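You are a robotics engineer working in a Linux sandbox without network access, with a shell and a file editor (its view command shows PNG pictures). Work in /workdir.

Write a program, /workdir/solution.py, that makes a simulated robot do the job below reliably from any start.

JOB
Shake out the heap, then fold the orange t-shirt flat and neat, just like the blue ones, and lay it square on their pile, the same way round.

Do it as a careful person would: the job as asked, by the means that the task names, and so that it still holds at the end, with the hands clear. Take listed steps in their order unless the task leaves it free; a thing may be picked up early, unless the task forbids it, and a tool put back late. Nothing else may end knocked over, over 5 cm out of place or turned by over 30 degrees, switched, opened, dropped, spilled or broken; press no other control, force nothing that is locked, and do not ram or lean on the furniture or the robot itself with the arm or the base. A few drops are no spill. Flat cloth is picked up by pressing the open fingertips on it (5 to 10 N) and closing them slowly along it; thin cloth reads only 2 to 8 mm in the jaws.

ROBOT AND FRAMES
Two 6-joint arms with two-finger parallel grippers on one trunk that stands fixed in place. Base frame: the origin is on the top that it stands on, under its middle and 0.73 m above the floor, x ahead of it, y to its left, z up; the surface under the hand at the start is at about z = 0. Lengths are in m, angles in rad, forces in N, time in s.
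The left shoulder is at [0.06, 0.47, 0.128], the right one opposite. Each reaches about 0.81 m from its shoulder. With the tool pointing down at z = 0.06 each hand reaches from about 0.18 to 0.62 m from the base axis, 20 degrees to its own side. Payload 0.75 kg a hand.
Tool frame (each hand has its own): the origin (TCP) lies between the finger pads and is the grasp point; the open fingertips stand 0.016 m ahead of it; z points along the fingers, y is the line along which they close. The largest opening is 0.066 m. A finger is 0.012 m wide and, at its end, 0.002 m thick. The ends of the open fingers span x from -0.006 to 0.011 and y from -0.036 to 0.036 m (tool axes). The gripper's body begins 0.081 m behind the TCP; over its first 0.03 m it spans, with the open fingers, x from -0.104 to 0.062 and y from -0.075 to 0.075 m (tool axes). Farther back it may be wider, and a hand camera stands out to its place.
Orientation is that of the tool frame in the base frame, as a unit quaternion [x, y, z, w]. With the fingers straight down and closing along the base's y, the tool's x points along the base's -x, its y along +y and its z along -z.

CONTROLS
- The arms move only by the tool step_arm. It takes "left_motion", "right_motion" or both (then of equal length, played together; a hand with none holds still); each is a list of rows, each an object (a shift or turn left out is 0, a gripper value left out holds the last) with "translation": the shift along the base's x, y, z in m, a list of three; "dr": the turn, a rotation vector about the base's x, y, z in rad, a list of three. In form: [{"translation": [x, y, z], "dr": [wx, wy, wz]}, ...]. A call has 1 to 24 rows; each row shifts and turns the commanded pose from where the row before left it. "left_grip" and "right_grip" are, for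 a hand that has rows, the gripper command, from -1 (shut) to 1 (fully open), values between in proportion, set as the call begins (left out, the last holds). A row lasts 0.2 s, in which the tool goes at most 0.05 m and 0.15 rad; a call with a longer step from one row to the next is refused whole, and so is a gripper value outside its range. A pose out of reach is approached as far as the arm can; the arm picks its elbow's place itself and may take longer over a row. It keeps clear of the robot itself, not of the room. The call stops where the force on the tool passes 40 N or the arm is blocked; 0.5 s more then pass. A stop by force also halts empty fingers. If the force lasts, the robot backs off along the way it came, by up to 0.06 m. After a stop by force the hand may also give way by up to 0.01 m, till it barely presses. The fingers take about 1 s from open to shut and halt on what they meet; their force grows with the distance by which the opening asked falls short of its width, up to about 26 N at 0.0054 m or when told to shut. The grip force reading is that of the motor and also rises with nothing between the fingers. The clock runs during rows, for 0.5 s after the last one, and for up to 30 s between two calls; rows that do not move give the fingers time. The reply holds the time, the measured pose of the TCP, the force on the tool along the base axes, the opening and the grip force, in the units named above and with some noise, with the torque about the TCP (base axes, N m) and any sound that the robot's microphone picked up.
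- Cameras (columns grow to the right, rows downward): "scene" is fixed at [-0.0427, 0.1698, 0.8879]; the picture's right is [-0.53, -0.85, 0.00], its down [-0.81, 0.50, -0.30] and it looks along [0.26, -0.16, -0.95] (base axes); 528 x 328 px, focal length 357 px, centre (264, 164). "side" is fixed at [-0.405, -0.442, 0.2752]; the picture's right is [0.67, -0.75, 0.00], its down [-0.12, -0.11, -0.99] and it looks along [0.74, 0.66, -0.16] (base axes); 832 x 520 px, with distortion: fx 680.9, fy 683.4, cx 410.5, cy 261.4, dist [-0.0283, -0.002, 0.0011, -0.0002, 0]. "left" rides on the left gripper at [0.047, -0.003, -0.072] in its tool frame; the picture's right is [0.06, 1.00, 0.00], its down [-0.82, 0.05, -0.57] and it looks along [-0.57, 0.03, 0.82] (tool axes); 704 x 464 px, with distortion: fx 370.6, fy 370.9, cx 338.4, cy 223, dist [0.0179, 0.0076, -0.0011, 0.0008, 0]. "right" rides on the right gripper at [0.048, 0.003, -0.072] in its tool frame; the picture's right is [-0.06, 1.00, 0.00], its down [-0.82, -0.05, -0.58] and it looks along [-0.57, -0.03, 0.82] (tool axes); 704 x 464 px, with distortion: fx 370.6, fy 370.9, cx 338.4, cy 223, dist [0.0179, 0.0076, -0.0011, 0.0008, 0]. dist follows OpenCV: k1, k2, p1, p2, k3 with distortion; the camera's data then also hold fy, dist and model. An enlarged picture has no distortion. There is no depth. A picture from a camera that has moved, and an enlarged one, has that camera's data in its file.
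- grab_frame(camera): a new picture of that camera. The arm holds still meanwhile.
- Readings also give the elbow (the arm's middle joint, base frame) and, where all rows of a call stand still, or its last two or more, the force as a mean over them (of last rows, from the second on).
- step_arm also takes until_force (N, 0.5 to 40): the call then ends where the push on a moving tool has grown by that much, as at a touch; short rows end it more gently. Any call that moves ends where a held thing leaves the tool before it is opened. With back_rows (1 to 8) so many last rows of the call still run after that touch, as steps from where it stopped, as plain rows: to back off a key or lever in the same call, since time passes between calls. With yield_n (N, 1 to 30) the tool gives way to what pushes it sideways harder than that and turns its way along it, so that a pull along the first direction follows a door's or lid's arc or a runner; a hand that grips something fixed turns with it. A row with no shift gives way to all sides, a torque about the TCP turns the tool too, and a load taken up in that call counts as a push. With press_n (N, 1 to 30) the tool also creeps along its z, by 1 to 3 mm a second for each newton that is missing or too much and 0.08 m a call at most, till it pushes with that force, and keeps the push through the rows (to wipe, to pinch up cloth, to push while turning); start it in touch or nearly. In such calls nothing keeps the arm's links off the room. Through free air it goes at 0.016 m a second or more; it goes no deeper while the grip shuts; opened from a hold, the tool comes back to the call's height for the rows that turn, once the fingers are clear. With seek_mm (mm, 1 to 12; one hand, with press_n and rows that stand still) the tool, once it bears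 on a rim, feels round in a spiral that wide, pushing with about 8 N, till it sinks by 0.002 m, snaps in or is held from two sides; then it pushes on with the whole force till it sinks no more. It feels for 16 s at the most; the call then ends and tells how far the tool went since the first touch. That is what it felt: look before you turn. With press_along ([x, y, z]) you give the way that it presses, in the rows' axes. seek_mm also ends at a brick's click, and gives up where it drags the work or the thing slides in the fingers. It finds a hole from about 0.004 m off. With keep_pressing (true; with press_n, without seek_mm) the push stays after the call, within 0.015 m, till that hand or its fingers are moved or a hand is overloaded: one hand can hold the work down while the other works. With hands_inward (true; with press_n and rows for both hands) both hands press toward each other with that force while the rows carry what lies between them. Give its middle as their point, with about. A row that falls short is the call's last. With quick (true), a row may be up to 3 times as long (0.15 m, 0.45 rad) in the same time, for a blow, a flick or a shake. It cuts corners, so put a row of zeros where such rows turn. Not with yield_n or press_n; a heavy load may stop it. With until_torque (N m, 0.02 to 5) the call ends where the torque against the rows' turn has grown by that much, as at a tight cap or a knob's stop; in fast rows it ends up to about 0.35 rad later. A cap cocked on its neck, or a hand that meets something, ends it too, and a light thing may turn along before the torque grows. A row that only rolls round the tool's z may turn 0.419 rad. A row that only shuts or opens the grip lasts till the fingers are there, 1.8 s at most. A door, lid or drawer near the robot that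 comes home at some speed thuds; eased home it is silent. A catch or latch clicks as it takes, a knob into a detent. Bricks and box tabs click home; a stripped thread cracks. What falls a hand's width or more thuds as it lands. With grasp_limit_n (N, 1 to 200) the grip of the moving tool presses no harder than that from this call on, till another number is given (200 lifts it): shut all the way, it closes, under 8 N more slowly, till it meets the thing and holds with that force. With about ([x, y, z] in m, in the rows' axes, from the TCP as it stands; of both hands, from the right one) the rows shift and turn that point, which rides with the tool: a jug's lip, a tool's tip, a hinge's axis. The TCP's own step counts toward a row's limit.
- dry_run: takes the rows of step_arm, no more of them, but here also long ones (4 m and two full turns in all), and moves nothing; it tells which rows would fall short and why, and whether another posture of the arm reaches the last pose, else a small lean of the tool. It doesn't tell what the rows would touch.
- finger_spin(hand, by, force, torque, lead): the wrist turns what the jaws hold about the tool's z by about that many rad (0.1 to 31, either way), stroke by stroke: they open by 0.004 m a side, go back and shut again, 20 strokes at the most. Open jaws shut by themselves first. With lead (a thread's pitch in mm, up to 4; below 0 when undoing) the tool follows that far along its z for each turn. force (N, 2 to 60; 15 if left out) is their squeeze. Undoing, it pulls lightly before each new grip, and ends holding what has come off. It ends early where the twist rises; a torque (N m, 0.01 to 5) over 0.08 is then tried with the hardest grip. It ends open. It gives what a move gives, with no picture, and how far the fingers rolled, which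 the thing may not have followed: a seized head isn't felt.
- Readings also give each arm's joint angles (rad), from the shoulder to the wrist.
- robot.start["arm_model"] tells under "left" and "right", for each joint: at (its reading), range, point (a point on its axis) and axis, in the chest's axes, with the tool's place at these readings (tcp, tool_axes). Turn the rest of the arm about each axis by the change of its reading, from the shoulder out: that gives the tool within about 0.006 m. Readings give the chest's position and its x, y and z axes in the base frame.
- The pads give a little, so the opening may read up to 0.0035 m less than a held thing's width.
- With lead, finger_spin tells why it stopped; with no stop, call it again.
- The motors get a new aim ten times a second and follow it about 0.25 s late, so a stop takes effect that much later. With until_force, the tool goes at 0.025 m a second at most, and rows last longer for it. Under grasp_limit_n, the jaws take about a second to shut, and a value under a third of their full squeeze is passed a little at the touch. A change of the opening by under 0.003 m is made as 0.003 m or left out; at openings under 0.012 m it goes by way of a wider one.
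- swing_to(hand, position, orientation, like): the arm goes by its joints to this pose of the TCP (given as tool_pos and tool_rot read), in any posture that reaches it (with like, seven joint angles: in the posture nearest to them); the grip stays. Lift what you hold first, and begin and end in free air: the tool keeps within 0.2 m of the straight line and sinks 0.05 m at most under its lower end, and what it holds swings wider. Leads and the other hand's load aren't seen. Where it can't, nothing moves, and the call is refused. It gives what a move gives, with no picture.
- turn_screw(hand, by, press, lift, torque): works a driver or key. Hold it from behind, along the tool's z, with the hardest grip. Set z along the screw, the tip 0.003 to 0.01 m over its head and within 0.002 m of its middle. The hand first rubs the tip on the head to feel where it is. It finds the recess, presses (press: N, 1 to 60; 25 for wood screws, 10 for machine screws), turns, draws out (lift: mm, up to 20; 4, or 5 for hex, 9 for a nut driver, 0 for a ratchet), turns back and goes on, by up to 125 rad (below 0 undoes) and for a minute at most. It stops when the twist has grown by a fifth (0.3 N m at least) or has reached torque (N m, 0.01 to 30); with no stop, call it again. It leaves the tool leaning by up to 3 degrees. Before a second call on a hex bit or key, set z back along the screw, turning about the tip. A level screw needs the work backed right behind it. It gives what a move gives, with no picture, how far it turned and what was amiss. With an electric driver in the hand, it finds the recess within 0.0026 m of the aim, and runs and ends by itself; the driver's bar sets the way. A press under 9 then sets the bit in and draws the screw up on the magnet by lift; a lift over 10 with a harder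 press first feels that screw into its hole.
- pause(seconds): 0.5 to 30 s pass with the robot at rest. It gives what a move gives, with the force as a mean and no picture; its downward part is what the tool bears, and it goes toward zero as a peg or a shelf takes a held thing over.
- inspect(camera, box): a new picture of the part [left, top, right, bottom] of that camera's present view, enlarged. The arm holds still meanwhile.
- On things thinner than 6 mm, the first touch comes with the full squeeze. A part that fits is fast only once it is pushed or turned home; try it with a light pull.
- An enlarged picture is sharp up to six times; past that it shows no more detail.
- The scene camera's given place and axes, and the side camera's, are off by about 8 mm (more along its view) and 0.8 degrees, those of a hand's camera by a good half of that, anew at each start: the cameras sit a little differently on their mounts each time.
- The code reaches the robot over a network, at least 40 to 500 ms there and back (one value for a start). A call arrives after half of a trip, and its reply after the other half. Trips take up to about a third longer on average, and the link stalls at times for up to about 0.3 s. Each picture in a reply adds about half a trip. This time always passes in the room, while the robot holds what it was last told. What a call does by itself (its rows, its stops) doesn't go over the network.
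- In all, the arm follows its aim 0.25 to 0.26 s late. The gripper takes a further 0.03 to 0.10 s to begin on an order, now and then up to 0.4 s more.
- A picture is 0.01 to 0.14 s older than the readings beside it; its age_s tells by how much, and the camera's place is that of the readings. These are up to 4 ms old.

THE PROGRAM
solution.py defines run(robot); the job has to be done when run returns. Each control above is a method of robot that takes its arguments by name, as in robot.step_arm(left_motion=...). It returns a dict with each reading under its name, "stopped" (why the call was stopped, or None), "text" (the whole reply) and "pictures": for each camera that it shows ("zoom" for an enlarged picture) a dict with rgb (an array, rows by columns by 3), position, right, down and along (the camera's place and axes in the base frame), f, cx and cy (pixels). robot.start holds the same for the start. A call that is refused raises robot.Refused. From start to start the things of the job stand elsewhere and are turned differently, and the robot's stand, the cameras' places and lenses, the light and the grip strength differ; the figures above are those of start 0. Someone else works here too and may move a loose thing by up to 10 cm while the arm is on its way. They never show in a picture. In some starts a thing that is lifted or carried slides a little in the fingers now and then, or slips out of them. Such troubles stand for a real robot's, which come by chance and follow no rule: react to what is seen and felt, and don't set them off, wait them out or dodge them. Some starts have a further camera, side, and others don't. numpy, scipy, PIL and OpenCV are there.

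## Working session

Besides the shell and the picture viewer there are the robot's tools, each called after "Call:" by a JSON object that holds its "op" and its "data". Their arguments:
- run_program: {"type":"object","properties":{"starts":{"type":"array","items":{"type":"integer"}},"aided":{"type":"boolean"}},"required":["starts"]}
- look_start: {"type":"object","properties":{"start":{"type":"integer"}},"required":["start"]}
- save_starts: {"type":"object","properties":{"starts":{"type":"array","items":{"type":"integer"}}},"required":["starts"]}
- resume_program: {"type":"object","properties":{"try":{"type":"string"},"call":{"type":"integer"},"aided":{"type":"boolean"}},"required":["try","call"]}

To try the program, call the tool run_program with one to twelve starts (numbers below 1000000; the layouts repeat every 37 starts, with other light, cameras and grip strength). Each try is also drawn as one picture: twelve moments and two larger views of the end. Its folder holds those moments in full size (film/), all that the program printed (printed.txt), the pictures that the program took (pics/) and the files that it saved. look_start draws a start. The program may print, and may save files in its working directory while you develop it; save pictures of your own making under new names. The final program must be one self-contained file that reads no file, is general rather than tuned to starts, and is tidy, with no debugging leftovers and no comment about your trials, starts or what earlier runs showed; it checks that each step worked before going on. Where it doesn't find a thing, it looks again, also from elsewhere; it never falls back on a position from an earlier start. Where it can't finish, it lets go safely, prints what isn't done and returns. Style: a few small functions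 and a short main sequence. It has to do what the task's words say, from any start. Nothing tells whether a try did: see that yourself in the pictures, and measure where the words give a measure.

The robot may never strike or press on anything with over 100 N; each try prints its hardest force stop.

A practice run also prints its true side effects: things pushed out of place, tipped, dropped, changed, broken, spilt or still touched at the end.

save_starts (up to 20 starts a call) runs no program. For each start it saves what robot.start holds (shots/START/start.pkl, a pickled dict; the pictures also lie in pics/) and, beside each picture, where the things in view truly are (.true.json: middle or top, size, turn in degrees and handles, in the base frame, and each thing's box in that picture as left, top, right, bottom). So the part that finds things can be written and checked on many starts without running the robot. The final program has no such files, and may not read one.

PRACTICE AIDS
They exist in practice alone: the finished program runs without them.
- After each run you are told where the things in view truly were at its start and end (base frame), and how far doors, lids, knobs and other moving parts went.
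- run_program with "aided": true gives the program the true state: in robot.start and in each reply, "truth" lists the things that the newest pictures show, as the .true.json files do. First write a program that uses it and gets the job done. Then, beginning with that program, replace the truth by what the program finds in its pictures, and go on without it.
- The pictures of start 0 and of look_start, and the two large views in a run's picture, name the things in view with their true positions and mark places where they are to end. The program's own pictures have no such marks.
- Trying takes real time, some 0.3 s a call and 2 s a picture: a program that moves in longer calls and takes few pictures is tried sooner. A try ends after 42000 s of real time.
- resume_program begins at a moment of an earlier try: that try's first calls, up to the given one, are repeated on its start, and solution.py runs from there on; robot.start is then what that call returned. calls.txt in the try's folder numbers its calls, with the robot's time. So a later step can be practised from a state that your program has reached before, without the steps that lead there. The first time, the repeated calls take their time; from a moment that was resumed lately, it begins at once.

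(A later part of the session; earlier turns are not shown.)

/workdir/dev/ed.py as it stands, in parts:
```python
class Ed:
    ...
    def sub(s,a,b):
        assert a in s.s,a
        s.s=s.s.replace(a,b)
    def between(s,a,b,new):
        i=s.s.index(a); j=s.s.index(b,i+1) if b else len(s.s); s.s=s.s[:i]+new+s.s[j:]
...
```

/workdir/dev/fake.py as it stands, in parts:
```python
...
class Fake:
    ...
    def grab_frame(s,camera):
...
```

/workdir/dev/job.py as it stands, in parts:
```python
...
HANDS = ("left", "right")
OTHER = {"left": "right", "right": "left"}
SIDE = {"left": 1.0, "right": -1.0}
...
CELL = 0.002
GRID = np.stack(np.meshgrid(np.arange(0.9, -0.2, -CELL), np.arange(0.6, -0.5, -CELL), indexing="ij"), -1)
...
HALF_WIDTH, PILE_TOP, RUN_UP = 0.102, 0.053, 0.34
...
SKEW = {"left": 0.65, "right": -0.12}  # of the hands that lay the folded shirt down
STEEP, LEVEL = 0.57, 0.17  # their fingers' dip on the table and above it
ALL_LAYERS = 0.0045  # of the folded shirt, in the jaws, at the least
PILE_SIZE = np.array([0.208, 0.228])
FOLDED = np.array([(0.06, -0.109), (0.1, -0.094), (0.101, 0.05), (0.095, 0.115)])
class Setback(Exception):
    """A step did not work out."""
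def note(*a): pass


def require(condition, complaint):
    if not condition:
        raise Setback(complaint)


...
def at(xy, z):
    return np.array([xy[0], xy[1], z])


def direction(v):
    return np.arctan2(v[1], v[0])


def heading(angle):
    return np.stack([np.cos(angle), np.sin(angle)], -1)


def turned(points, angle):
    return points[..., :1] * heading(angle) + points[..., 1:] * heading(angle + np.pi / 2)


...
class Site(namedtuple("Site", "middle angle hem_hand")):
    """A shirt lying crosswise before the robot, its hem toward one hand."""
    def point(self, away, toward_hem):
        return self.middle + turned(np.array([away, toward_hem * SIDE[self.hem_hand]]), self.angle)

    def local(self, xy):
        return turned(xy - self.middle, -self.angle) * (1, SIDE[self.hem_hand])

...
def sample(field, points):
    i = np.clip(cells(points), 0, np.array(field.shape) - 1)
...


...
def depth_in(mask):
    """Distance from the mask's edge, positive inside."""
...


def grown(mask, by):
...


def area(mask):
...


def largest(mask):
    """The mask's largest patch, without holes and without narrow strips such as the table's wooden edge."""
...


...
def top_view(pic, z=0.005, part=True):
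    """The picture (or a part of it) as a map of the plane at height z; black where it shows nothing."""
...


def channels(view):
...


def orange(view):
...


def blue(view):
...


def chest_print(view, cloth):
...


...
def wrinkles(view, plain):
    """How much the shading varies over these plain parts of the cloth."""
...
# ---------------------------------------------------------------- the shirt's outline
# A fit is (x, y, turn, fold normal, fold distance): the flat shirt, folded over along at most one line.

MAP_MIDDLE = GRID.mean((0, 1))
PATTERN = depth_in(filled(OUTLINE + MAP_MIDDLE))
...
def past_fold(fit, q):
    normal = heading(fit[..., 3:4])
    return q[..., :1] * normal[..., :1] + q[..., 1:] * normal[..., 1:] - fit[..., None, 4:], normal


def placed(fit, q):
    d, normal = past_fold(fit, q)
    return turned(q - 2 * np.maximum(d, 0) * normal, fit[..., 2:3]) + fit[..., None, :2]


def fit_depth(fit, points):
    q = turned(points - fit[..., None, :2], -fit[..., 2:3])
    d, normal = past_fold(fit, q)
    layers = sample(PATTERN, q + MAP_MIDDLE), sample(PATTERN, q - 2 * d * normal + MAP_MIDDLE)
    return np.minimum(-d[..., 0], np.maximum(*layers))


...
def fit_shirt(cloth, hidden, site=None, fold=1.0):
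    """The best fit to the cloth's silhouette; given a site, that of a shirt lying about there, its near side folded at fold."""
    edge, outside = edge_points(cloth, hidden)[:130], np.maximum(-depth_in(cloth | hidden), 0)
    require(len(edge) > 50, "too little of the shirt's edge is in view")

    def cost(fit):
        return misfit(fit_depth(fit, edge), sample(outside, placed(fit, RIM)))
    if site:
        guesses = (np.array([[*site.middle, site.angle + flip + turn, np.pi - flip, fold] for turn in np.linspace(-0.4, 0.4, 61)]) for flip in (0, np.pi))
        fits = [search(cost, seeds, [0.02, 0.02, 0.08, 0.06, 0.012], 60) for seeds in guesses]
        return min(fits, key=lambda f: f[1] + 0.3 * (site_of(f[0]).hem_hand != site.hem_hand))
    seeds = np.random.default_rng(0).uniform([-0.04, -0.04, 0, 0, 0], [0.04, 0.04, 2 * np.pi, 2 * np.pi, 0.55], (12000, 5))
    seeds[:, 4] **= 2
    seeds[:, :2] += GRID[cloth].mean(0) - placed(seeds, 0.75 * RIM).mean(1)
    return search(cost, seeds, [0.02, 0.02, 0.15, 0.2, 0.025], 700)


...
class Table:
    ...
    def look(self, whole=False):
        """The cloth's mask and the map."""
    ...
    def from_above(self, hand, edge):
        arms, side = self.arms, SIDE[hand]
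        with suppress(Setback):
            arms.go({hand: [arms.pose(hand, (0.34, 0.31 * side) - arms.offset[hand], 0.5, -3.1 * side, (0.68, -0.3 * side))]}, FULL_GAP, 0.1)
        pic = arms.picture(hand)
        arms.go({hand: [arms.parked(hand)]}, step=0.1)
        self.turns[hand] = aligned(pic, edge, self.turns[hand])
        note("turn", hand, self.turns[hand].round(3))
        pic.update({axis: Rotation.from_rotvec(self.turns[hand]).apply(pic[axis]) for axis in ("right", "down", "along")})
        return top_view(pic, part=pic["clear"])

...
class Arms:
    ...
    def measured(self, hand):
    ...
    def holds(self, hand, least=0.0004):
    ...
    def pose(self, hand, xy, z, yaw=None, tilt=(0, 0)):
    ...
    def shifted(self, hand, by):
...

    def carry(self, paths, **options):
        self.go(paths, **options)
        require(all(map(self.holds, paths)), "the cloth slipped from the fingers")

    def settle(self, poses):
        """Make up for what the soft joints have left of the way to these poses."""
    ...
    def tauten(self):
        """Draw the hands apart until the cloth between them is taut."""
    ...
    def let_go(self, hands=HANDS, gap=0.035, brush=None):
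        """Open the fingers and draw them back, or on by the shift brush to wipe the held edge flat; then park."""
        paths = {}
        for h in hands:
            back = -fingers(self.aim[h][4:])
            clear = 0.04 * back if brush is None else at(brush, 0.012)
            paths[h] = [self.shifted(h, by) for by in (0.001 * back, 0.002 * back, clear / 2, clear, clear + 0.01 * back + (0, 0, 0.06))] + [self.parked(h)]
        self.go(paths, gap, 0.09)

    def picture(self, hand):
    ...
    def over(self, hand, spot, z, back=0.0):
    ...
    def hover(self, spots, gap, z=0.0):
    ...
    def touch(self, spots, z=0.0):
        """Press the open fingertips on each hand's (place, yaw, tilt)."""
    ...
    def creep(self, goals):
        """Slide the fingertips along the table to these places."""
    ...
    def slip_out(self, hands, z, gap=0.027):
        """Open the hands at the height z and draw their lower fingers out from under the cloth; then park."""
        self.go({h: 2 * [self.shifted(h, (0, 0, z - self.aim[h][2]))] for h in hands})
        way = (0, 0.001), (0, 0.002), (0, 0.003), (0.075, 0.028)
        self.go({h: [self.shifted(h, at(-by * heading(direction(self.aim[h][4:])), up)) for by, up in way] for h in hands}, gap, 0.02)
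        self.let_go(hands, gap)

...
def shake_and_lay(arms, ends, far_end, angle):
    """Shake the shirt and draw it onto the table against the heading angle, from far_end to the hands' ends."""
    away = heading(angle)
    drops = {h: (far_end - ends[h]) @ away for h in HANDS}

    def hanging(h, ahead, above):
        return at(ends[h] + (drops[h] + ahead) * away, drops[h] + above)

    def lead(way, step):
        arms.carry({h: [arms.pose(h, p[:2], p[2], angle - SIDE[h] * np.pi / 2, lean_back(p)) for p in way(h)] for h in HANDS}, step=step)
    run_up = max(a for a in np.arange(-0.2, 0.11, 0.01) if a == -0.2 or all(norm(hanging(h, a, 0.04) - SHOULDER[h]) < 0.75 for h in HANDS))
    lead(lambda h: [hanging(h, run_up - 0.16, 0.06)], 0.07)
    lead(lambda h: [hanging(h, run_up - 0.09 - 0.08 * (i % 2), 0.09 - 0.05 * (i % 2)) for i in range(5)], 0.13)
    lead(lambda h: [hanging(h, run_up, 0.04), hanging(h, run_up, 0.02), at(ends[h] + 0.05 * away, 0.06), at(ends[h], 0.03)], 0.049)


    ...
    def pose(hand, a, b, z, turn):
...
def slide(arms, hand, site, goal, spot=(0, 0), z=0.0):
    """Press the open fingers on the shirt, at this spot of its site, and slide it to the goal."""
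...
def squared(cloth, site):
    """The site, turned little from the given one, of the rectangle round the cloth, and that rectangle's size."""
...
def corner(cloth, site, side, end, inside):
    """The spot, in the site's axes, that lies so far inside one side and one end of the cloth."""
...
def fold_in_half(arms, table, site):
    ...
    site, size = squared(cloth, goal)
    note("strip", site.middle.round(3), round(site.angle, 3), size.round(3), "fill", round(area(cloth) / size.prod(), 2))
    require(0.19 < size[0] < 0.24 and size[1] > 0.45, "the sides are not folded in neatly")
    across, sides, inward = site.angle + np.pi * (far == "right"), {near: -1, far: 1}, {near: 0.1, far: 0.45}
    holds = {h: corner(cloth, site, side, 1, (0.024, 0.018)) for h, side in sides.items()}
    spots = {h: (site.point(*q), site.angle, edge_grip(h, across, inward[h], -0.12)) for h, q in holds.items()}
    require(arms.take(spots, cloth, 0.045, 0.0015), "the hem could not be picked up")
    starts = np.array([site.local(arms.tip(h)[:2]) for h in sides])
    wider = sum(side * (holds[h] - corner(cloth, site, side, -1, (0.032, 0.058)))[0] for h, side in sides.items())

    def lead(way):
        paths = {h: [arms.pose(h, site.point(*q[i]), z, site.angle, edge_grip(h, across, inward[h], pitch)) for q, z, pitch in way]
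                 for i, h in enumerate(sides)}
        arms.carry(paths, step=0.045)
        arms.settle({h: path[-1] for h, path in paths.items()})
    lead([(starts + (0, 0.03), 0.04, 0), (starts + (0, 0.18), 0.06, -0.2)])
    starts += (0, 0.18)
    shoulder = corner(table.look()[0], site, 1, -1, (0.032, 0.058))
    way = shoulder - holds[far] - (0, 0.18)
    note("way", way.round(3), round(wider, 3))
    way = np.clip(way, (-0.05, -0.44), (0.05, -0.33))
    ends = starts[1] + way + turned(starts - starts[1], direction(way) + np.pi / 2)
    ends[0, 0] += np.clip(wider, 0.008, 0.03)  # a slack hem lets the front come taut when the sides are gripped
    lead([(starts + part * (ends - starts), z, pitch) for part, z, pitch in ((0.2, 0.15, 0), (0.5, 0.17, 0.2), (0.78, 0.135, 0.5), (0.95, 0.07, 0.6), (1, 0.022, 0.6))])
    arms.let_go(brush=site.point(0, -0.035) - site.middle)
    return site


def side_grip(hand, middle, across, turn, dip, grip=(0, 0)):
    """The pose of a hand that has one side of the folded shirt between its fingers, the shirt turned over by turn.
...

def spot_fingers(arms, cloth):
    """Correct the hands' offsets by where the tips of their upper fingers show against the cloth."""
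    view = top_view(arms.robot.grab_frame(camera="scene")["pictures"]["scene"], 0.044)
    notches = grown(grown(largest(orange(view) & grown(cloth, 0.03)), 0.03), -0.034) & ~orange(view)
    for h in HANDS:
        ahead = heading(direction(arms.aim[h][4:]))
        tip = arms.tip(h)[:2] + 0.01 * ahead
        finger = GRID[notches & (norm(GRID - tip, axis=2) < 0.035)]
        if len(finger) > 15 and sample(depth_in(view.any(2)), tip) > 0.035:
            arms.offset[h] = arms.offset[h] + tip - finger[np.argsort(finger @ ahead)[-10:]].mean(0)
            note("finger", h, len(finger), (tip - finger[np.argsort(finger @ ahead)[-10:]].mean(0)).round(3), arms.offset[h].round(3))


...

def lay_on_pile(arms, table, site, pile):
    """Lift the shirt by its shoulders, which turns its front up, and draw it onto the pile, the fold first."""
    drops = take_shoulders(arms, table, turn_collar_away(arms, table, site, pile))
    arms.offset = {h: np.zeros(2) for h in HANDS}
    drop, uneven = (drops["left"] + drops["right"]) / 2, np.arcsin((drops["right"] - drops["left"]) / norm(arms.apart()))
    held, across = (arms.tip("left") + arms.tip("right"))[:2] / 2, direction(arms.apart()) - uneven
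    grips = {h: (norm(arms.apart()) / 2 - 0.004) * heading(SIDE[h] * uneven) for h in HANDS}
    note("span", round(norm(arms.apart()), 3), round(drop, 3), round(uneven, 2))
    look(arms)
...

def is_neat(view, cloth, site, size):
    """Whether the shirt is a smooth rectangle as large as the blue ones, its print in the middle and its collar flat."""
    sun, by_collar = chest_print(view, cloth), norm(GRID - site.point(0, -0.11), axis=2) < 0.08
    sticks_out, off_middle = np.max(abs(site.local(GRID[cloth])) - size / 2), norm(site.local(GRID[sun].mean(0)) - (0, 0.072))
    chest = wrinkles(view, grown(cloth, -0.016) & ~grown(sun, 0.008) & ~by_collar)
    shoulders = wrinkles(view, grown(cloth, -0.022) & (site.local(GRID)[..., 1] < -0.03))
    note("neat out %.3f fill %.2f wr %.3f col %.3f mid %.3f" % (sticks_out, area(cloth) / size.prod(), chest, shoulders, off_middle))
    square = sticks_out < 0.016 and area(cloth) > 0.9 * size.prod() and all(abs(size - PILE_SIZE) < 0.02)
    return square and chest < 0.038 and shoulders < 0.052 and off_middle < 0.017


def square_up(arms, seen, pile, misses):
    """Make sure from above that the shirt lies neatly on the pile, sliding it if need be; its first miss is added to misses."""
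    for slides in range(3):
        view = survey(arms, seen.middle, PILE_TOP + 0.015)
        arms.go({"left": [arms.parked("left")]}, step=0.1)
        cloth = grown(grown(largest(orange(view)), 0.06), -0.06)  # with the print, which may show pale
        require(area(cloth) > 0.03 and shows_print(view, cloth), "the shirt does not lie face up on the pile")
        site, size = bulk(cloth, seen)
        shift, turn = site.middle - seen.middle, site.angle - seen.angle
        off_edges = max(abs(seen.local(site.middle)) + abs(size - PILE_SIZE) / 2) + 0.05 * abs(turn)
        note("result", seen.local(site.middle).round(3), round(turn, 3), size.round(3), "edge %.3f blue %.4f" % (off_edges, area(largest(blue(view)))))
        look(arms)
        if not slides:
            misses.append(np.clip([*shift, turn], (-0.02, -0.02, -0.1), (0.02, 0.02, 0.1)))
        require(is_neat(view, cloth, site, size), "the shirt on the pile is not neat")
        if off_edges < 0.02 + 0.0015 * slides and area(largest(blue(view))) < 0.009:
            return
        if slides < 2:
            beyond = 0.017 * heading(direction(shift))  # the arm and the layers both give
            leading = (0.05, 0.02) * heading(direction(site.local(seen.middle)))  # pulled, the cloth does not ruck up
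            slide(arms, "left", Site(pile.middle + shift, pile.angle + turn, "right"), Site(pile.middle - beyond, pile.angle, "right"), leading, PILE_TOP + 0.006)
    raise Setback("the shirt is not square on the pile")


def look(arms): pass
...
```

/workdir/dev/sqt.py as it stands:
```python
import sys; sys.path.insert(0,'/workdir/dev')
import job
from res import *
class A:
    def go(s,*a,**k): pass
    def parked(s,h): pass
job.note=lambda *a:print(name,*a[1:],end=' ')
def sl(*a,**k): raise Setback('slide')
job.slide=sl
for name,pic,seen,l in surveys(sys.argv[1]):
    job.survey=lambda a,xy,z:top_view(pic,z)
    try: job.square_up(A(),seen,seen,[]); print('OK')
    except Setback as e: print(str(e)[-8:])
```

View /workdir/pics/m0.png

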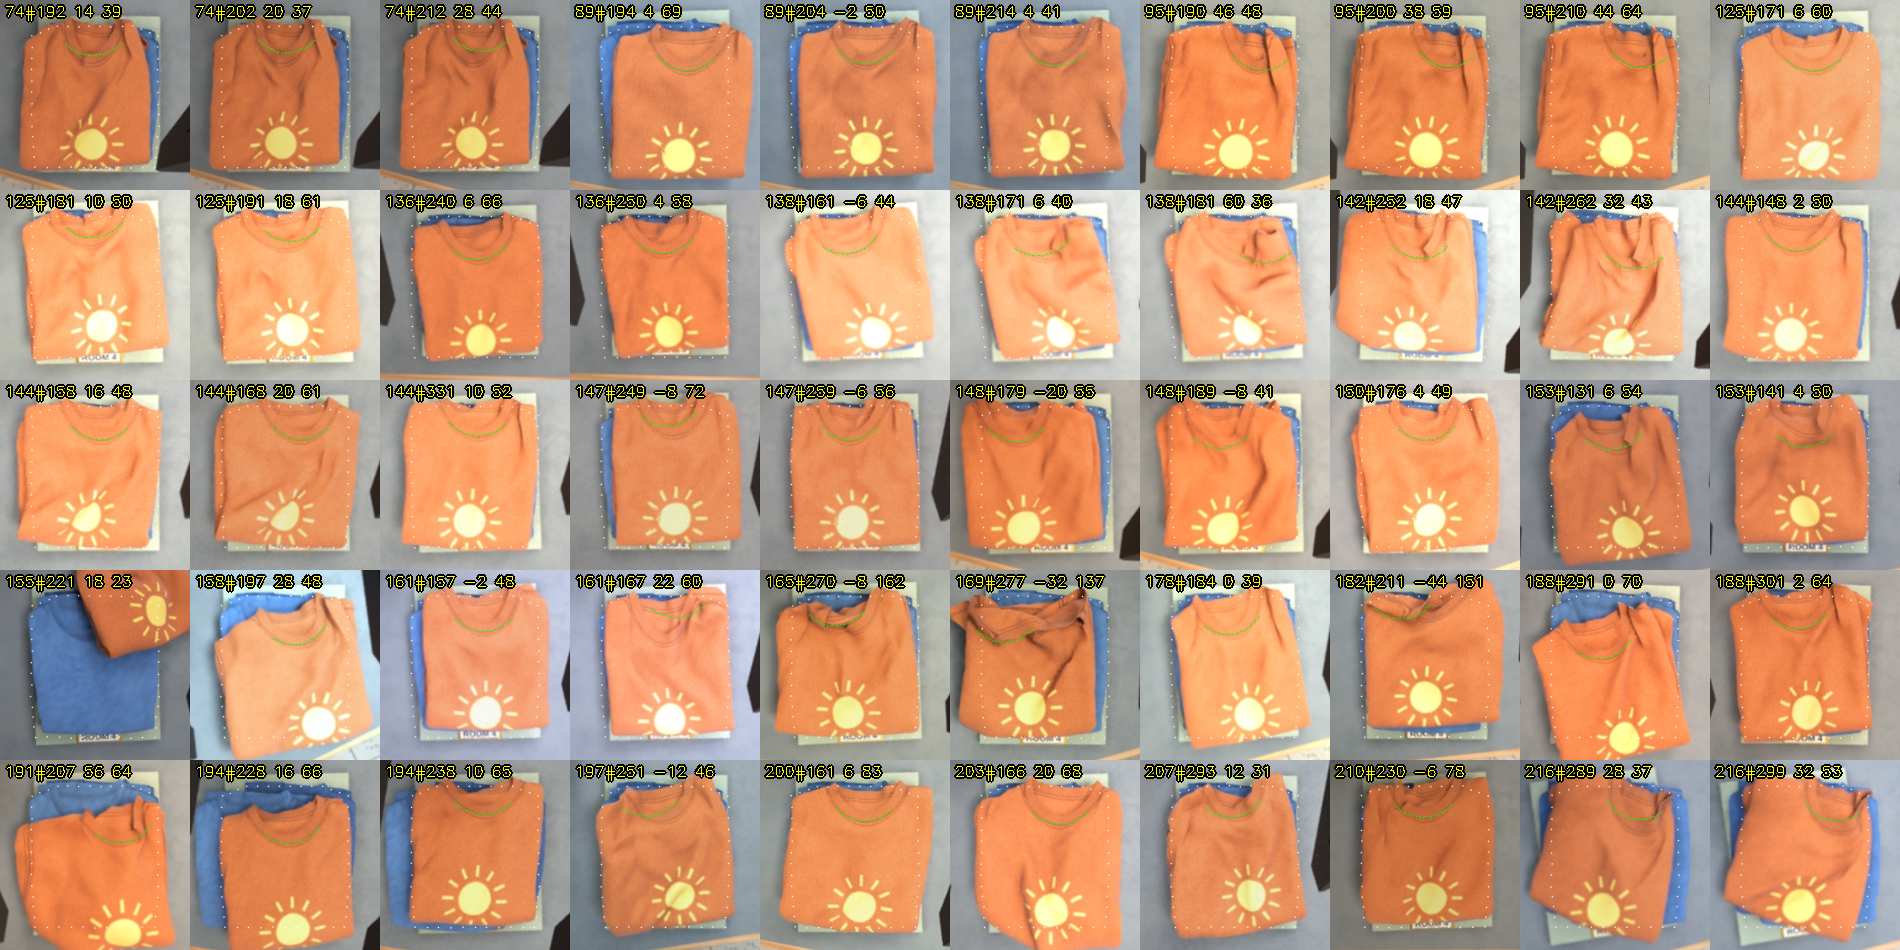

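```bash
cd /workdir; cat dev/ed.py; cat dev/landcheck.py; cat dev/fake.py
```

```text
class Ed:
    def __init__(s,p='/workdir/dev/job.py'): s.p=p; s.s=open(p).read()
    def sub(s,a,b):
        assert a in s.s,a
        s.s=s.s.replace(a,b)
    def between(s,a,b,new):
        i=s.s.index(a); j=s.s.index(b,i+1) if b else len(s.s); s.s=s.s[:i]+new+s.s[j:]
    def __enter__(s): return s
    def __exit__(s,t,*a):
        if t is None: open(s.p,'w').write(s.s)
"""Joint margins along the scoop and landing, for the true piles."""
import sys,json; sys.path.insert(0,'/workdir/dev')
from fake import *
from kin import joints
P=json.load(open('/workdir/dev/piles.json')); np.set_printoptions(precision=2)
sb=job.steps_between; go=job.Arms.go
for n in sys.argv[1:]:
    f=Fake(int(n)); arms=Arms(f); arms.go({h:[arms.parked(h)] for h in HANDS}); table=Table(arms); arms.offset={h:np.array([0.012,-0.008]) for h in HANDS}
    x,y,a=P[n]; pile=Site(np.array([x,y]),a,'right'); site=Site(np.array([0.22,-0.05]),0.,'left'); slid(arms,0,0,site); T={h:[] for h in HANDS}
    def go2(s,paths,*a,**k):
        for h,p in paths.items():
            for u,v in zip([s.aim[h]]+list(p[:-1]),p): T[h]+=list(np.linspace(u,v,6)[1:])
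        go(s,paths,*a,**k)
    job.Arms.go=go2; log=[]; job.note=lambda *a:log.append(a); lay_on_pile(arms,table,site,pile); job.Arms.go=go
    print(n,[l[1] for l in log if l[0]=='packet'],end=' ')
    for h in HANDS: J=joints(h,T[h]); print(h[0],'span %.3f j2 %.2f fr %.1f pitch %.1f..%.1f roll %.2f |'%(J[:,0].max(),J[:,1].max(),abs(J[:,2]).max(),J[:,3].min(),J[:,3].max(),abs(J[:,4]).max()),end=' ')
    print()
"""Kinematic stand-in with a scripted cloth, only to catch coding errors before a slow run."""
import glob, pickle, json, sys, os, numpy as np, cv2, time
sys.path.insert(0,'/workdir/dev')
from scipy.spatial.transform import Rotation as R
import job, viz
from job import *
def ik(h,p,r):
    w=np.array(p)-r.apply([0,0,0.2])-SHOULDER[h]; b=np.arctan2(w[1],w[0]); d=norm(w)
    f=np.arctan2(np.hypot(*w[:2]),w[2])+np.arccos(min(1,d/0.606)); z=(R.from_euler('ZY',[b,f]).inv()*r).apply([0,0,1])
    return d,np.arccos(z[2]),np.arctan2(z[1],z[0]),np.hypot(*w[:2])
class Fake:
    front=False
    class Refused(Exception): pass
    def __init__(s,n):
        s.start=pickle.load(open(f'/workdir/shots/{n}/start.pkl','rb')); s.s=dict(s.start); s.s['text']=''; s.warn=[]; s.trace={h:[] for h in HANDS}
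        k=sorted(glob.glob(f'/workdir/keep/*_start{n}/002_scene.png')); v=top_view(viz.load(k[0]) if k else s.start['pictures']['scene']); s.cloth=largest(orange(v)&(GRID[...,0]>-0.03))
        s.bg=cv2.inpaint(v,grown(s.cloth,0.03).astype('u1'),5,cv2.INPAINT_NS); s.bg[~grown(v.any(2),-0.004)]=110; s.v=v
    def step_arm(s,**k):
        assert s.s['time_s']<400
        s.s=dict(s.s); m=3 if k.get('quick') else 1; ns=set()
        for h in HANDS:
            rows=k.get(h+'_motion')
            if rows is None: assert h+'_grip' not in k; continue
            assert 1<=len(rows)<=24; ns.add(len(rows)); json.dumps(k)
            for r in rows:
                d,w=np.array(r.get('translation',[0,0,0])),np.array(r.get('dr',[0,0,0.]))
                assert norm(d)<=0.05*m and norm(w)<=0.15*m,(d,w)
                p=s.s[h+'_tool_pos']=(s.s[h+'_tool_pos']+d).round(5).tolist(); rot=R.from_rotvec(w)*R.from_quat(s.s[h+'_tool_rot']); s.s[h+'_tool_rot']=rot.as_quat().tolist()
                dd,pitch,roll,rad=ik(h,p,rot); s.trace[h].append(p); s.roll(h,p,rot)
                if not(0.15<dd<0.602 and pitch<2.15 and (abs(roll)<2.2 and pitch>0.15 or abs(np.sin(roll))*pitch<0.03) and rad>0.04): s.warn.append((s.s['time_s'],h[0],np.round([dd,pitch,roll,rad],2).tolist(),np.round(p,2).tolist()))
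            if h+'_grip' in k:
                assert -1<=k[h+'_grip']<=1; s.s[h+'_finger_gap']=max(0.005,(k[h+'_grip']+1)*0.033); s.s[h+'_gripper_force']=26 if k[h+'_grip']==-1 else 0
        assert len(ns)==1; s.s['time_s']=round(s.s['time_s']+0.75+0.2*ns.pop(),1); return s.s
    def roll(s,h,p,r):
        w=np.array(p)-r.apply([0,0,0.2])-SHOULDER[h]; b=np.arctan2(w[1],w[0])
        f=np.arctan2(np.hypot(*w[:2]),w[2])+np.arccos(min(1,norm(w)/0.606)); a,pitch,c=(R.from_euler('ZY',[b,f]).inv()*r).as_euler('ZYZ')
        if pitch<0.1 or abs(a)>2.5: c+=a
        q=np.unwrap([s.s[h+'_joint angles'][6],-SIDE[h]*c])[1]; s.s[h+'_joint angles']=[-SIDE[h]*b,0,0,0,0,0,q]
        if abs(q)>2.97: s.warn.append((s.s['time_s'],h[0],'ROLL',round(q,2)))
    def grab_frame(s,camera):
        p=dict(s.start['pictures'][camera])
        if camera in HANDS:
            r=R.from_quat(s.s[camera+'_tool_rot'])*R.from_quat(s.start[camera+'_tool_rot']).inv()
            p['position']=s.s[camera+'_tool_pos']+r.apply(p['position']-s.start[camera+'_tool_pos'])
            for a in('right','down','along'): p[a]=r.apply(p[a])
        H,W=p['rgb'].shape[:2]; u,v=np.meshgrid(np.arange(W)+.5,np.arange(H)+.5)
        d=((u-p['cx'])/p['f'])[...,None]*p['right']+((v-p['cy'])/p['f'])[...,None]*p['down']+p['along']
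        P=(p['position']+d*((0.005-p['position'][2])/np.minimum(d[...,2:],-1e-3)))[...,:2]-((0.012,-0.008) if camera in HANDS else 0)
        t=s.bg.copy(); t[s.cloth]=(200,100,50); t[(norm(GRID-(0.2,0),axis=2)<0.03)&s.front]=(210,190,60); c=((GRID[0,0]-P)/CELL).astype('f4')
        p['rgb']=cv2.remap(t,c[...,1],c[...,0],cv2.INTER_LINEAR,borderMode=cv2.BORDER_REPLICATE); return {'pictures':{camera:p}}
def F(arms): return arms.robot.__dict__.get("r",arms.robot)
def after(name,fn):
    f=getattr(job,name)
    def w(*a,**k): r=f(*a,**k); fn(*a,**k); return r
    setattr(job,name,w)
def flat(site,rho): 
    th=site.angle+(0 if site.hem_hand=='left' else np.pi); return fit_depth(np.array([*site.middle,th,np.pi if site.hem_hand=='left' else 0,rho]),GRID)>0
def trailed(arms,table,h,length): F(arms).cloth=norm((GRID-(table.lane,-0.08))/(0.07,0.43*length),axis=2)<1
def laid(arms,ends,far,angle,k=0):
    fr=sys._getframe(2)
    if fr.f_code.co_name in("lay_sideways","lay2"): F(arms).cloth=flat(fr.f_locals['site'],0.3); F(arms).front=not F(arms).front; return
    H,S=np.array([0.158,0.218]),np.array([-0.25,-0.12]); hh=HANDS[F(arms).variant]; a,b=arms.tip(hh)[:2],arms.tip(OTHER[hh])[:2]
    if hh=='right': H,S=H*(-1,1),S*(-1,1)
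    th=direction(b-a)-direction(S-H); n=heading(direction(S-H)+np.pi/2); n*=np.sign(n[1])
    F(arms).cloth=fit_depth(np.array([*(a-turned(H,th)),th,direction(n),n@H]),GRID)>0; F(arms).D=F(arms).cloth
def folded(arms,table,site,holds,sign,w=0): F(arms).cloth=flat(site,0.1)&((GRID-site.middle)@heading(site.angle)<(0.1 if sign>0 else 1)); F(arms).site=site
def slid(arms,hand,site,goal,b=0,z=0):
    q=goal.local(GRID); F(arms).cloth=(abs(q[...,0])<0.1)&(abs(q[...,1])<(0.235 if b else 0.122))
after('slide',slid); after('trail',trailed); after('shake_and_lay',laid); after('fold_side',folded)
job.square_up=lambda a,s,p,m:(survey(a,s.middle,0.07),a.go({'left':[a.parked('left')]},step=0.1),job.slide(a,'left',p._replace(angle=p.angle+0.1),p,z=0.06))
if __name__=='__main__':
    ims=[];L=[]
    for i,n in enumerate(sys.argv[1:]):
        log=[]; job.note=lambda *a:(log.append(' '.join(map(str,a))),open('/tmp/fake.log','w').write('\n'.join(log)))
        f=Fake(int(n.rstrip('lr'))); f.site=Site(np.zeros(2),0,'left'); f.variant=int(n[-1]=='r'); t=time.time(); job.run(f)
        print(n,'t',f.s['time_s'],'cpu',round(time.time()-t),[l for l in log if l.startswith(('SETBACK','site '+HANDS[f.variant]))],len(f.warn),list({w[0]:w for w in f.warn}.values())[:4])
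        open('/tmp/fake.log','w').write('\n'.join(log))
        o=f.v[:,:,::-1].copy()
        for m,c in((f.D,(255,0,255)),(flat(f.site,0.3),(0,255,0))): o[m&~ndimage.binary_erosion(m,iterations=2)]=c
        for h,c in zip(HANDS,((255,255,0),(0,255,255))): cv2.polylines(o,[cells(np.array(f.trace[h])[:,:2])[:,::-1].copy()],False,c,1)
        ims.append(o[110:500]);L.append(n)
    viz.sheet(ims,4,'/workdir/pics/m0.png',size=(385,273),labels=L)
```

```bash
cd /workdir; cat > /tmp/e1.py <<'E'
from ed import Ed
with Ed() as e:
    # stretch
    e.sub("# A fit is (x, y, turn, fold normal, fold distance): the flat shirt, folded over along at most one line.",
          "# A fit is (x, y, turn, fold normal, fold distance, stretch): the flat shirt, folded over along at most one line.")
    e.sub("- fit[..., None, 4:], normal\n", '''- fit[..., None, 4:5], normal


def stretch(fit):
    return 1 + np.clip(fit[..., None, 5:], 0, 0.04) * (0, 1)
''')
    e.sub('''def placed(fit, q):
''','''def placed(fit, q):
    q = q * stretch(fit)
''')
    e.sub("layers = sample(PATTERN, q + MAP_MIDDLE), sample(PATTERN, q - 2 * d * normal + MAP_MIDDLE)",
          "layers = (sample(PATTERN, layer / stretch(fit) + MAP_MIDDLE) for layer in (q, q - 2 * d * normal))")
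    e.sub("np.pi - flip, fold] for turn","np.pi - flip, fold, 0.015] for turn")
    e.sub("[0.02, 0.02, 0.08, 0.06, 0.012], 60","[0.02, 0.02, 0.08, 0.06, 0.012, 0.01], 60")
    e.sub("uniform([-0.04, -0.04, 0, 0, 0], [0.04, 0.04, 2 * np.pi, 2 * np.pi, 0.55], (12000, 5))","uniform([-0.04, -0.04, 0, 0, 0, 0], [0.04, 0.04, 2 * np.pi, 2 * np.pi, 0.55, 0], (12000, 6))")
    e.sub("[0.02, 0.02, 0.15, 0.2, 0.025], 700","[0.02, 0.02, 0.15, 0.2, 0.025, 0], 700")
    # tolerant letting go
    e.sub('''    def carry(self, paths, **options):''','''    def insist(self, paths, *how):
        """Go; where a stretched or hemmed-in arm cuts the move short, try its last legs again."""
        for rest in (0, -2):
            with suppress(Setback):
                return self.go({h: path[rest:] for h, path in paths.items()}, *how)
        self.go({h: [self.shifted(h, (0, 0, 0.03)), path[-1]] for h, path in paths.items()}, *how)

    def carry(self, paths, **options):''')
    e.sub("        self.go(paths, gap, 0.09)\n","        self.insist(paths, gap, 0.09)\n")
    e.sub('''        self.go({h: 2 * [self.shifted(h, (0, 0, z - self.aim[h][2]))] for h in hands})
''','''        with suppress(Setback):
            self.go({h: 2 * [self.shifted(h, (0, 0, z - self.aim[h][2]))] for h in hands})
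''')
    e.sub("        self.go({h: [self.shifted(h, at(-by * heading(","        self.insist({h: [self.shifted(h, at(-by * heading(")
    # lift clear of the pile
    e.sub('''    lead(lambda h: [hanging(h, run_up - 0.16, 0.06)], 0.07)
''','''    arms.carry({h: [arms.shifted(h, (-0.15 * max(arms.tip(h)[0] - 0.15, 0), 0, 0.1))] for h in HANDS})  # clear of the pile
    lead(lambda h: [hanging(h, run_up - 0.16, 0.06)], 0.07)
''')
    # hem
    e.sub("corner(cloth, site, side, -1, (0.032, 0.058)))[0]","corner(cloth, site, side, -1, (0.028, 0.058)))[0]")
    e.sub("site, 1, -1, (0.032, 0.058))","site, 1, -1, (0.039, 0.058))")
    e.sub("np.clip(wider, 0.008, 0.03)","np.clip(wider, 0.007, 0.02)")
    e.sub("ALL_LAYERS = 0.0045  # of the folded shirt, in the jaws, at the least\n","")
    e.between("def spot_fingers(","def lay_on_pile(",'''def spot_fingers(arms, cloth, z, within):
    """Correct the hands' offsets by where the tips of their upper fingers, at the height z, show against the cloth."""
    view = top_view(arms.robot.grab_frame(camera="scene")["pictures"]["scene"], z)
    notches = grown(grown(largest(orange(view) & grown(cloth, 0.04)), 0.03), -0.034) & ~orange(view)
    for h in HANDS:
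        ahead = heading(direction(arms.aim[h][4:]))
        tip = arms.tip(h)[:2] + 0.27 * (arms.now[h + "_finger_gap"] - 0.013) * ahead
        finger = GRID[notches & (norm(GRID - tip, axis=2) < within)]
        if len(finger) > 15 and sample(depth_in(view.any(2)), tip) > 0.035:
            arms.offset[h] = arms.offset[h] + tip - finger[np.argsort(finger @ ahead)[-10:]].mean(0)
            note("finger", h if z < 0.05 else h.upper()[0], len(finger), (tip - finger[np.argsort(finger @ ahead)[-10:]].mean(0)).round(3), arms.offset[h].round(3))


def scoop(arms, cloth, edges, across, least):
    """Slide each hand's lower finger, the way it points, under an edge of the folded shirt, and close on it.

    True if the jaws hold that much at least."""
    def place(h, depth, toward_fold=0.0):
        toward_fold += np.interp(depth, (0.018, 0.048, 0.061), (-0.028 * np.tan(SKEW[h]), 0, 0.01))
        return edges[h] + turned(np.array([-SIDE[h] * depth, toward_fold]), across)

    def spots(*where):
        poses = {h: side_grip(h, at(edges[h], 0.02), across, 0, STEEP) for h in HANDS}
        return {h: (place(h, *where), pose[3], pose[4:]) for h, pose in poses.items()}
    above = {h: [arms.over(h, spot, z) for z in (0.11, 0.062)] for h, spot in spots(0.055, 0.04).items()}
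    arms.go(above, 0, 0.07)
    arms.settle({h: path[-1] for h, path in above.items()})
    spot_fingers(arms, cloth, 0.062, 0.05)
    arms.hover(spots(-0.012), 0.05, 0.021)
    arms.touch(spots(-0.012), 0.021)
    for depth in (0.018, 0.033):
        arms.creep({h: place(h, depth) for h in HANDS})
        spot_fingers(arms, cloth, 0.044, 0.03)
    hands = HANDS
    for depth in (0.048, 0.061):
        arms.creep({h: place(h, depth) for h in hands})
        look(arms)
        arms.go({h: 5 * [arms.aim[h]] for h in hands}, 0)
        hands = [h for h in hands if not arms.holds(h, least)]
        if not hands:
            return True
        arms.go({h: 3 * [arms.shifted(h, (0, 0, 0.003))] for h in hands}, 0.05)
    return False


def take_shoulders(arms, table, site):
    """Grip all layers at both sides of the folded shirt, just short of its hem. Returns each hand's distance from the fold."""
    for least in (0.0057, 0.0045):
        cloth, _ = table.look()
        site, size = squared(cloth, site)
        note("packet", site.middle.round(3), round(site.angle, 3), size.round(3), "fill", round(area(cloth) / size.prod(), 2))
        require(all(abs(size - (0.215, 0.255)) < 0.025), "the shirt is not folded to the size of the others")
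        across, b = site.angle % np.pi, np.clip(2 * size[1] - 0.445, 0.065, 0.09) - size[1] / 2
        row = GRID[cloth & (abs(site.local(GRID)[..., 1] - b) < 0.01)]
        edges = {h: site.point(site.local(row[np.argmax(SIDE[h] * row @ heading(across))])[0], b) for h in HANDS}
        if scoop(arms, cloth, edges, across, least):
            drops = {h: size[1] / 2 - 0.015 - site.local(arms.tip(h)[:2])[1] for h in HANDS}
            way = (0, 0.036, STEEP), (0.015, 0.087, LEVEL)
            arms.carry({h: [side_grip(h, at(arms.measured(h)[:2] + by * heading(across + np.pi / 2), z), across, 0, dip) for by, z, dip in way]
                        for h in HANDS}, step=0.012)
            with suppress(Setback):
                arms.tauten()
            return drops
        arms.slip_out(HANDS, 0.035, 0.036)
    raise Setback("the folded shirt could not be picked up")


def turn_collar_away(arms, table, site, pile):
    """Slide the folded shirt round to where each hand gets at one side, the left one clear of the pile."""
    choices = [Site(p[:2], p[2], "left") for p in np.linspace((0.245, -0.04, 1.78), (0.16, -0.205, 2.0), 18)]
    middle, across, _ = min(choices, key=lambda choice: max(pile.local(choice.point(0.196, -0.185))[0], -0.16))
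    hand = OTHER[site.hem_hand]
    goal = Site(middle - arms.offset[hand], across - np.pi * (site.hem_hand == "right"), site.hem_hand)
    for _ in range(3):
        site, _ = squared(table.look()[0], site)
        if abs(site.angle - goal.angle) < 0.14:
            break
        slide(arms, hand, site, goal)
        site = goal
    return site


''')
    e.between("def is_neat(","def square_up(",'''def collar_offset(view, cloth, site):
    """How far beside the middle of the folded shirt the arc of the collar's seam lies."""
    log = np.log(channels(view)[1] + 1)
    seams = ndimage.maximum_filter((ndimage.grey_closing(log, 5) - log) * grown(cloth, -0.006), 3)
    places = np.array(list(product(np.arange(-0.06, 0.061, CELL), np.arange(0.085, 0.131, CELL))))
    arcs = site.middle + turned(places[:, None] - 0.06 * heading(np.linspace(0.75, np.pi - 0.75, 25)), site.angle)
    return abs(places[np.percentile(sample(seams, arcs), 25, axis=1).argmax(), 0])


def is_neat(view, cloth, site, size):
    """Whether the shirt is a smooth rectangle as large as the blue ones, with print and collar in the middle."""
    sun, by_collar = chest_print(view, cloth), norm(GRID - site.point(0, -0.11), axis=2) < 0.08
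    sticks_out, off_middle = np.max(abs(site.local(GRID[cloth])) - size / 2), norm(site.local(GRID[sun].mean(0)) - (0, 0.072))
    chest = wrinkles(view, grown(cloth, -0.016) & ~grown(sun, 0.008) & ~by_collar)
    shoulders = wrinkles(view, grown(cloth, -0.022) & (site.local(GRID)[..., 1] < -0.03))
    note("neat", "out %.3f fill %.2f wr %.3f col %.3f mid %.3f collar %.3f" % (sticks_out, area(cloth) / size.prod(), chest, shoulders, off_middle, collar_offset(view, cloth, site)))
    square = sticks_out < 0.016 and area(cloth) > 0.9 * size.prod() and all(abs(size - PILE_SIZE) < 0.02)
    return square and chest < 0.038 and shoulders < 0.056 and off_middle < 0.022 and collar_offset(view, cloth, site) < 0.023


''')
    e.sub("        if off_edges < 0.02 + 0.0015 * slides and area(largest(blue(view))) < 0.009:",
          "        if off_edges < 0.02 + 0.0015 * slides and abs(turn) < 0.12 + 0.01 * slides:")
    e.sub('''            beyond = 0.017 * heading(direction(shift))  # the arm and the layers both give
            leading = (0.05, 0.02) * heading(direction(site.local(seen.middle)))  # pulled, the cloth does not ruck up
            slide(arms, "left", Site(pile.middle + shift, pile.angle + turn, "right"), Site(pile.middle - beyond, pile.angle, "right"), leading, PILE_TOP + 0.006)
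''','''            scale = 1 / max(norm(shift), 0.012)
            beyond = Site(pile.middle - 0.017 * scale * shift, pile.angle - 0.5 * turn, "right")  # the arm and the layers both give
            leading = (0.05, 0.02) * site.local(seen.middle) * scale  # pulled, the cloth does not ruck up
            slide(arms, "left", Site(pile.middle + shift, pile.angle + turn, "right"), beyond, leading, PILE_TOP + 0.006)
''')
E
PYTHONPATH=dev python3 /tmp/e1.py && sed -i 's/max(0.005,(k/max(0.007,(k/' dev/fake.py && sed -i 's/finger \\(.\\)\[a-z\]\*/finger \\(.\\)[a-z]*/' dev/fg; timeout 250 python3 dev/landcheck.py 0 9 31 12 22; timeout 250 python3 dev/sqt.py '047*'
```

```text
0 [array([ 0.17, -0.16])] l span 0.580 j2 0.76 fr 1.7 pitch 0.5..1.6 roll 2.88 | r span 0.557 j2 0.73 fr 1.8 pitch 0.3..1.5 roll 2.87 | 
9 [array([ 0.15, -0.2 ])] l span 0.580 j2 0.72 fr 1.7 pitch 0.4..1.6 roll 3.06 | r span 0.495 j2 0.51 fr 1.8 pitch 0.2..1.6 roll 3.01 | 
31 [array([ 0.15, -0.2 ])] l span 0.580 j2 0.78 fr 1.6 pitch 0.4..1.8 roll 3.04 | r span 0.494 j2 0.60 fr 1.8 pitch 0.2..1.6 roll 2.19 | 
12 [array([ 0.2, -0.1])] l span 0.581 j2 0.91 fr 1.7 pitch 0.6..2.0 roll 2.73 | r span 0.556 j2 0.88 fr 1.8 pitch 0.2..1.5 roll 2.25 | 
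22 [array([ 0.23, -0.04])] l span 0.580 j2 0.99 fr 1.7 pitch 0.8..2.0 roll 2.72 | r span 0.598 j2 1.14 fr 1.8 pitch 0.1..1.5 roll 2.37 | 
047_188#291 [-0.005  0.036] 0.2 [0.212 0.227] edge 0.047 blue 0.0040 047_188#291 out 0.013 fill 1.00 wr 0.029 col 0.051 mid 0.008 collar 0.000 slide
047_188#301 [-0.005 -0.002] 0.09 [0.211 0.231] edge 0.011 blue 0.0000 047_188#301 out 0.014 fill 1.01 wr 0.028 col 0.053 mid 0.004 collar 0.006 OK
047_191#207 [0.001 0.046] 0.16 [0.23  0.228] edge 0.054 blue 0.0075 047_191#207 out 0.013 fill 0.98 wr 0.032 col 0.045 mid 0.032 collar 0.056 not neat
047_194#228 [0.004 0.036] 0.12 [0.203 0.223] edge 0.045 blue 0.0133 047_194#228 out 0.011 fill 1.00 wr 0.013 col 0.027 mid 0.002 collar 0.002 slide
047_194#238 [ 0.001 -0.002] -0.02 [0.199 0.22 ] edge 0.007 blue 0.0075 047_194#238 out 0.011 fill 1.00 wr 0.015 col 0.026 mid 0.004 collar 0.010 OK
047_197#251 [-0.     0.004] 0.14 [0.203 0.22 ] edge 0.015 blue 0.0000 047_197#251 out 0.012 fill 1.00 wr 0.030 col 0.033 mid 0.019 collar 0.004 slide
047_200#161 [0.003 0.006] -0.05 [0.223 0.224] edge 0.013 blue 0.0000 047_200#161 out 0.012 fill 1.00 wr 0.013 col 0.024 mid 0.009 collar 0.008 OK
047_203#166 [0.007 0.019] 0.02 [0.225 0.253] edge 0.033 blue 0.0000 047_203#166 out 0.014 fill 0.98 wr 0.031 col 0.028 mid 0.007 collar 0.018 not neat
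047_207#293 [-0.003  0.008] 0.14 [0.202 0.228] edge 0.015 blue 0.0000 047_207#293 out 0.012 fill 1.00 wr 0.024 col 0.043 mid 0.024 collar 0.016 not neat
047_210#230 [ 0.005 -0.006] 0.01 [0.206 0.223] edge 0.009 blue 0.0000 047_210#230 out 0.007 fill 1.01 wr 0.025 col 0.037 mid 0.006 collar 0.006 OK
047_216#289 [-0.013 -0.001] -0.21 [0.203 0.232] edge 0.026 blue 0.0040 047_216#289 out 0.013 fill 0.99 wr 0.028 col 0.037 mid 0.017 collar 0.030 not neat
047_216#299 [-0.006 -0.001] -0.21 [0.206 0.226] edge 0.017 blue 0.0008 047_216#299 out 0.011 fill 1.00 wr 0.028 col 0.033 mid 0.017 collar 0.042 not neat
```

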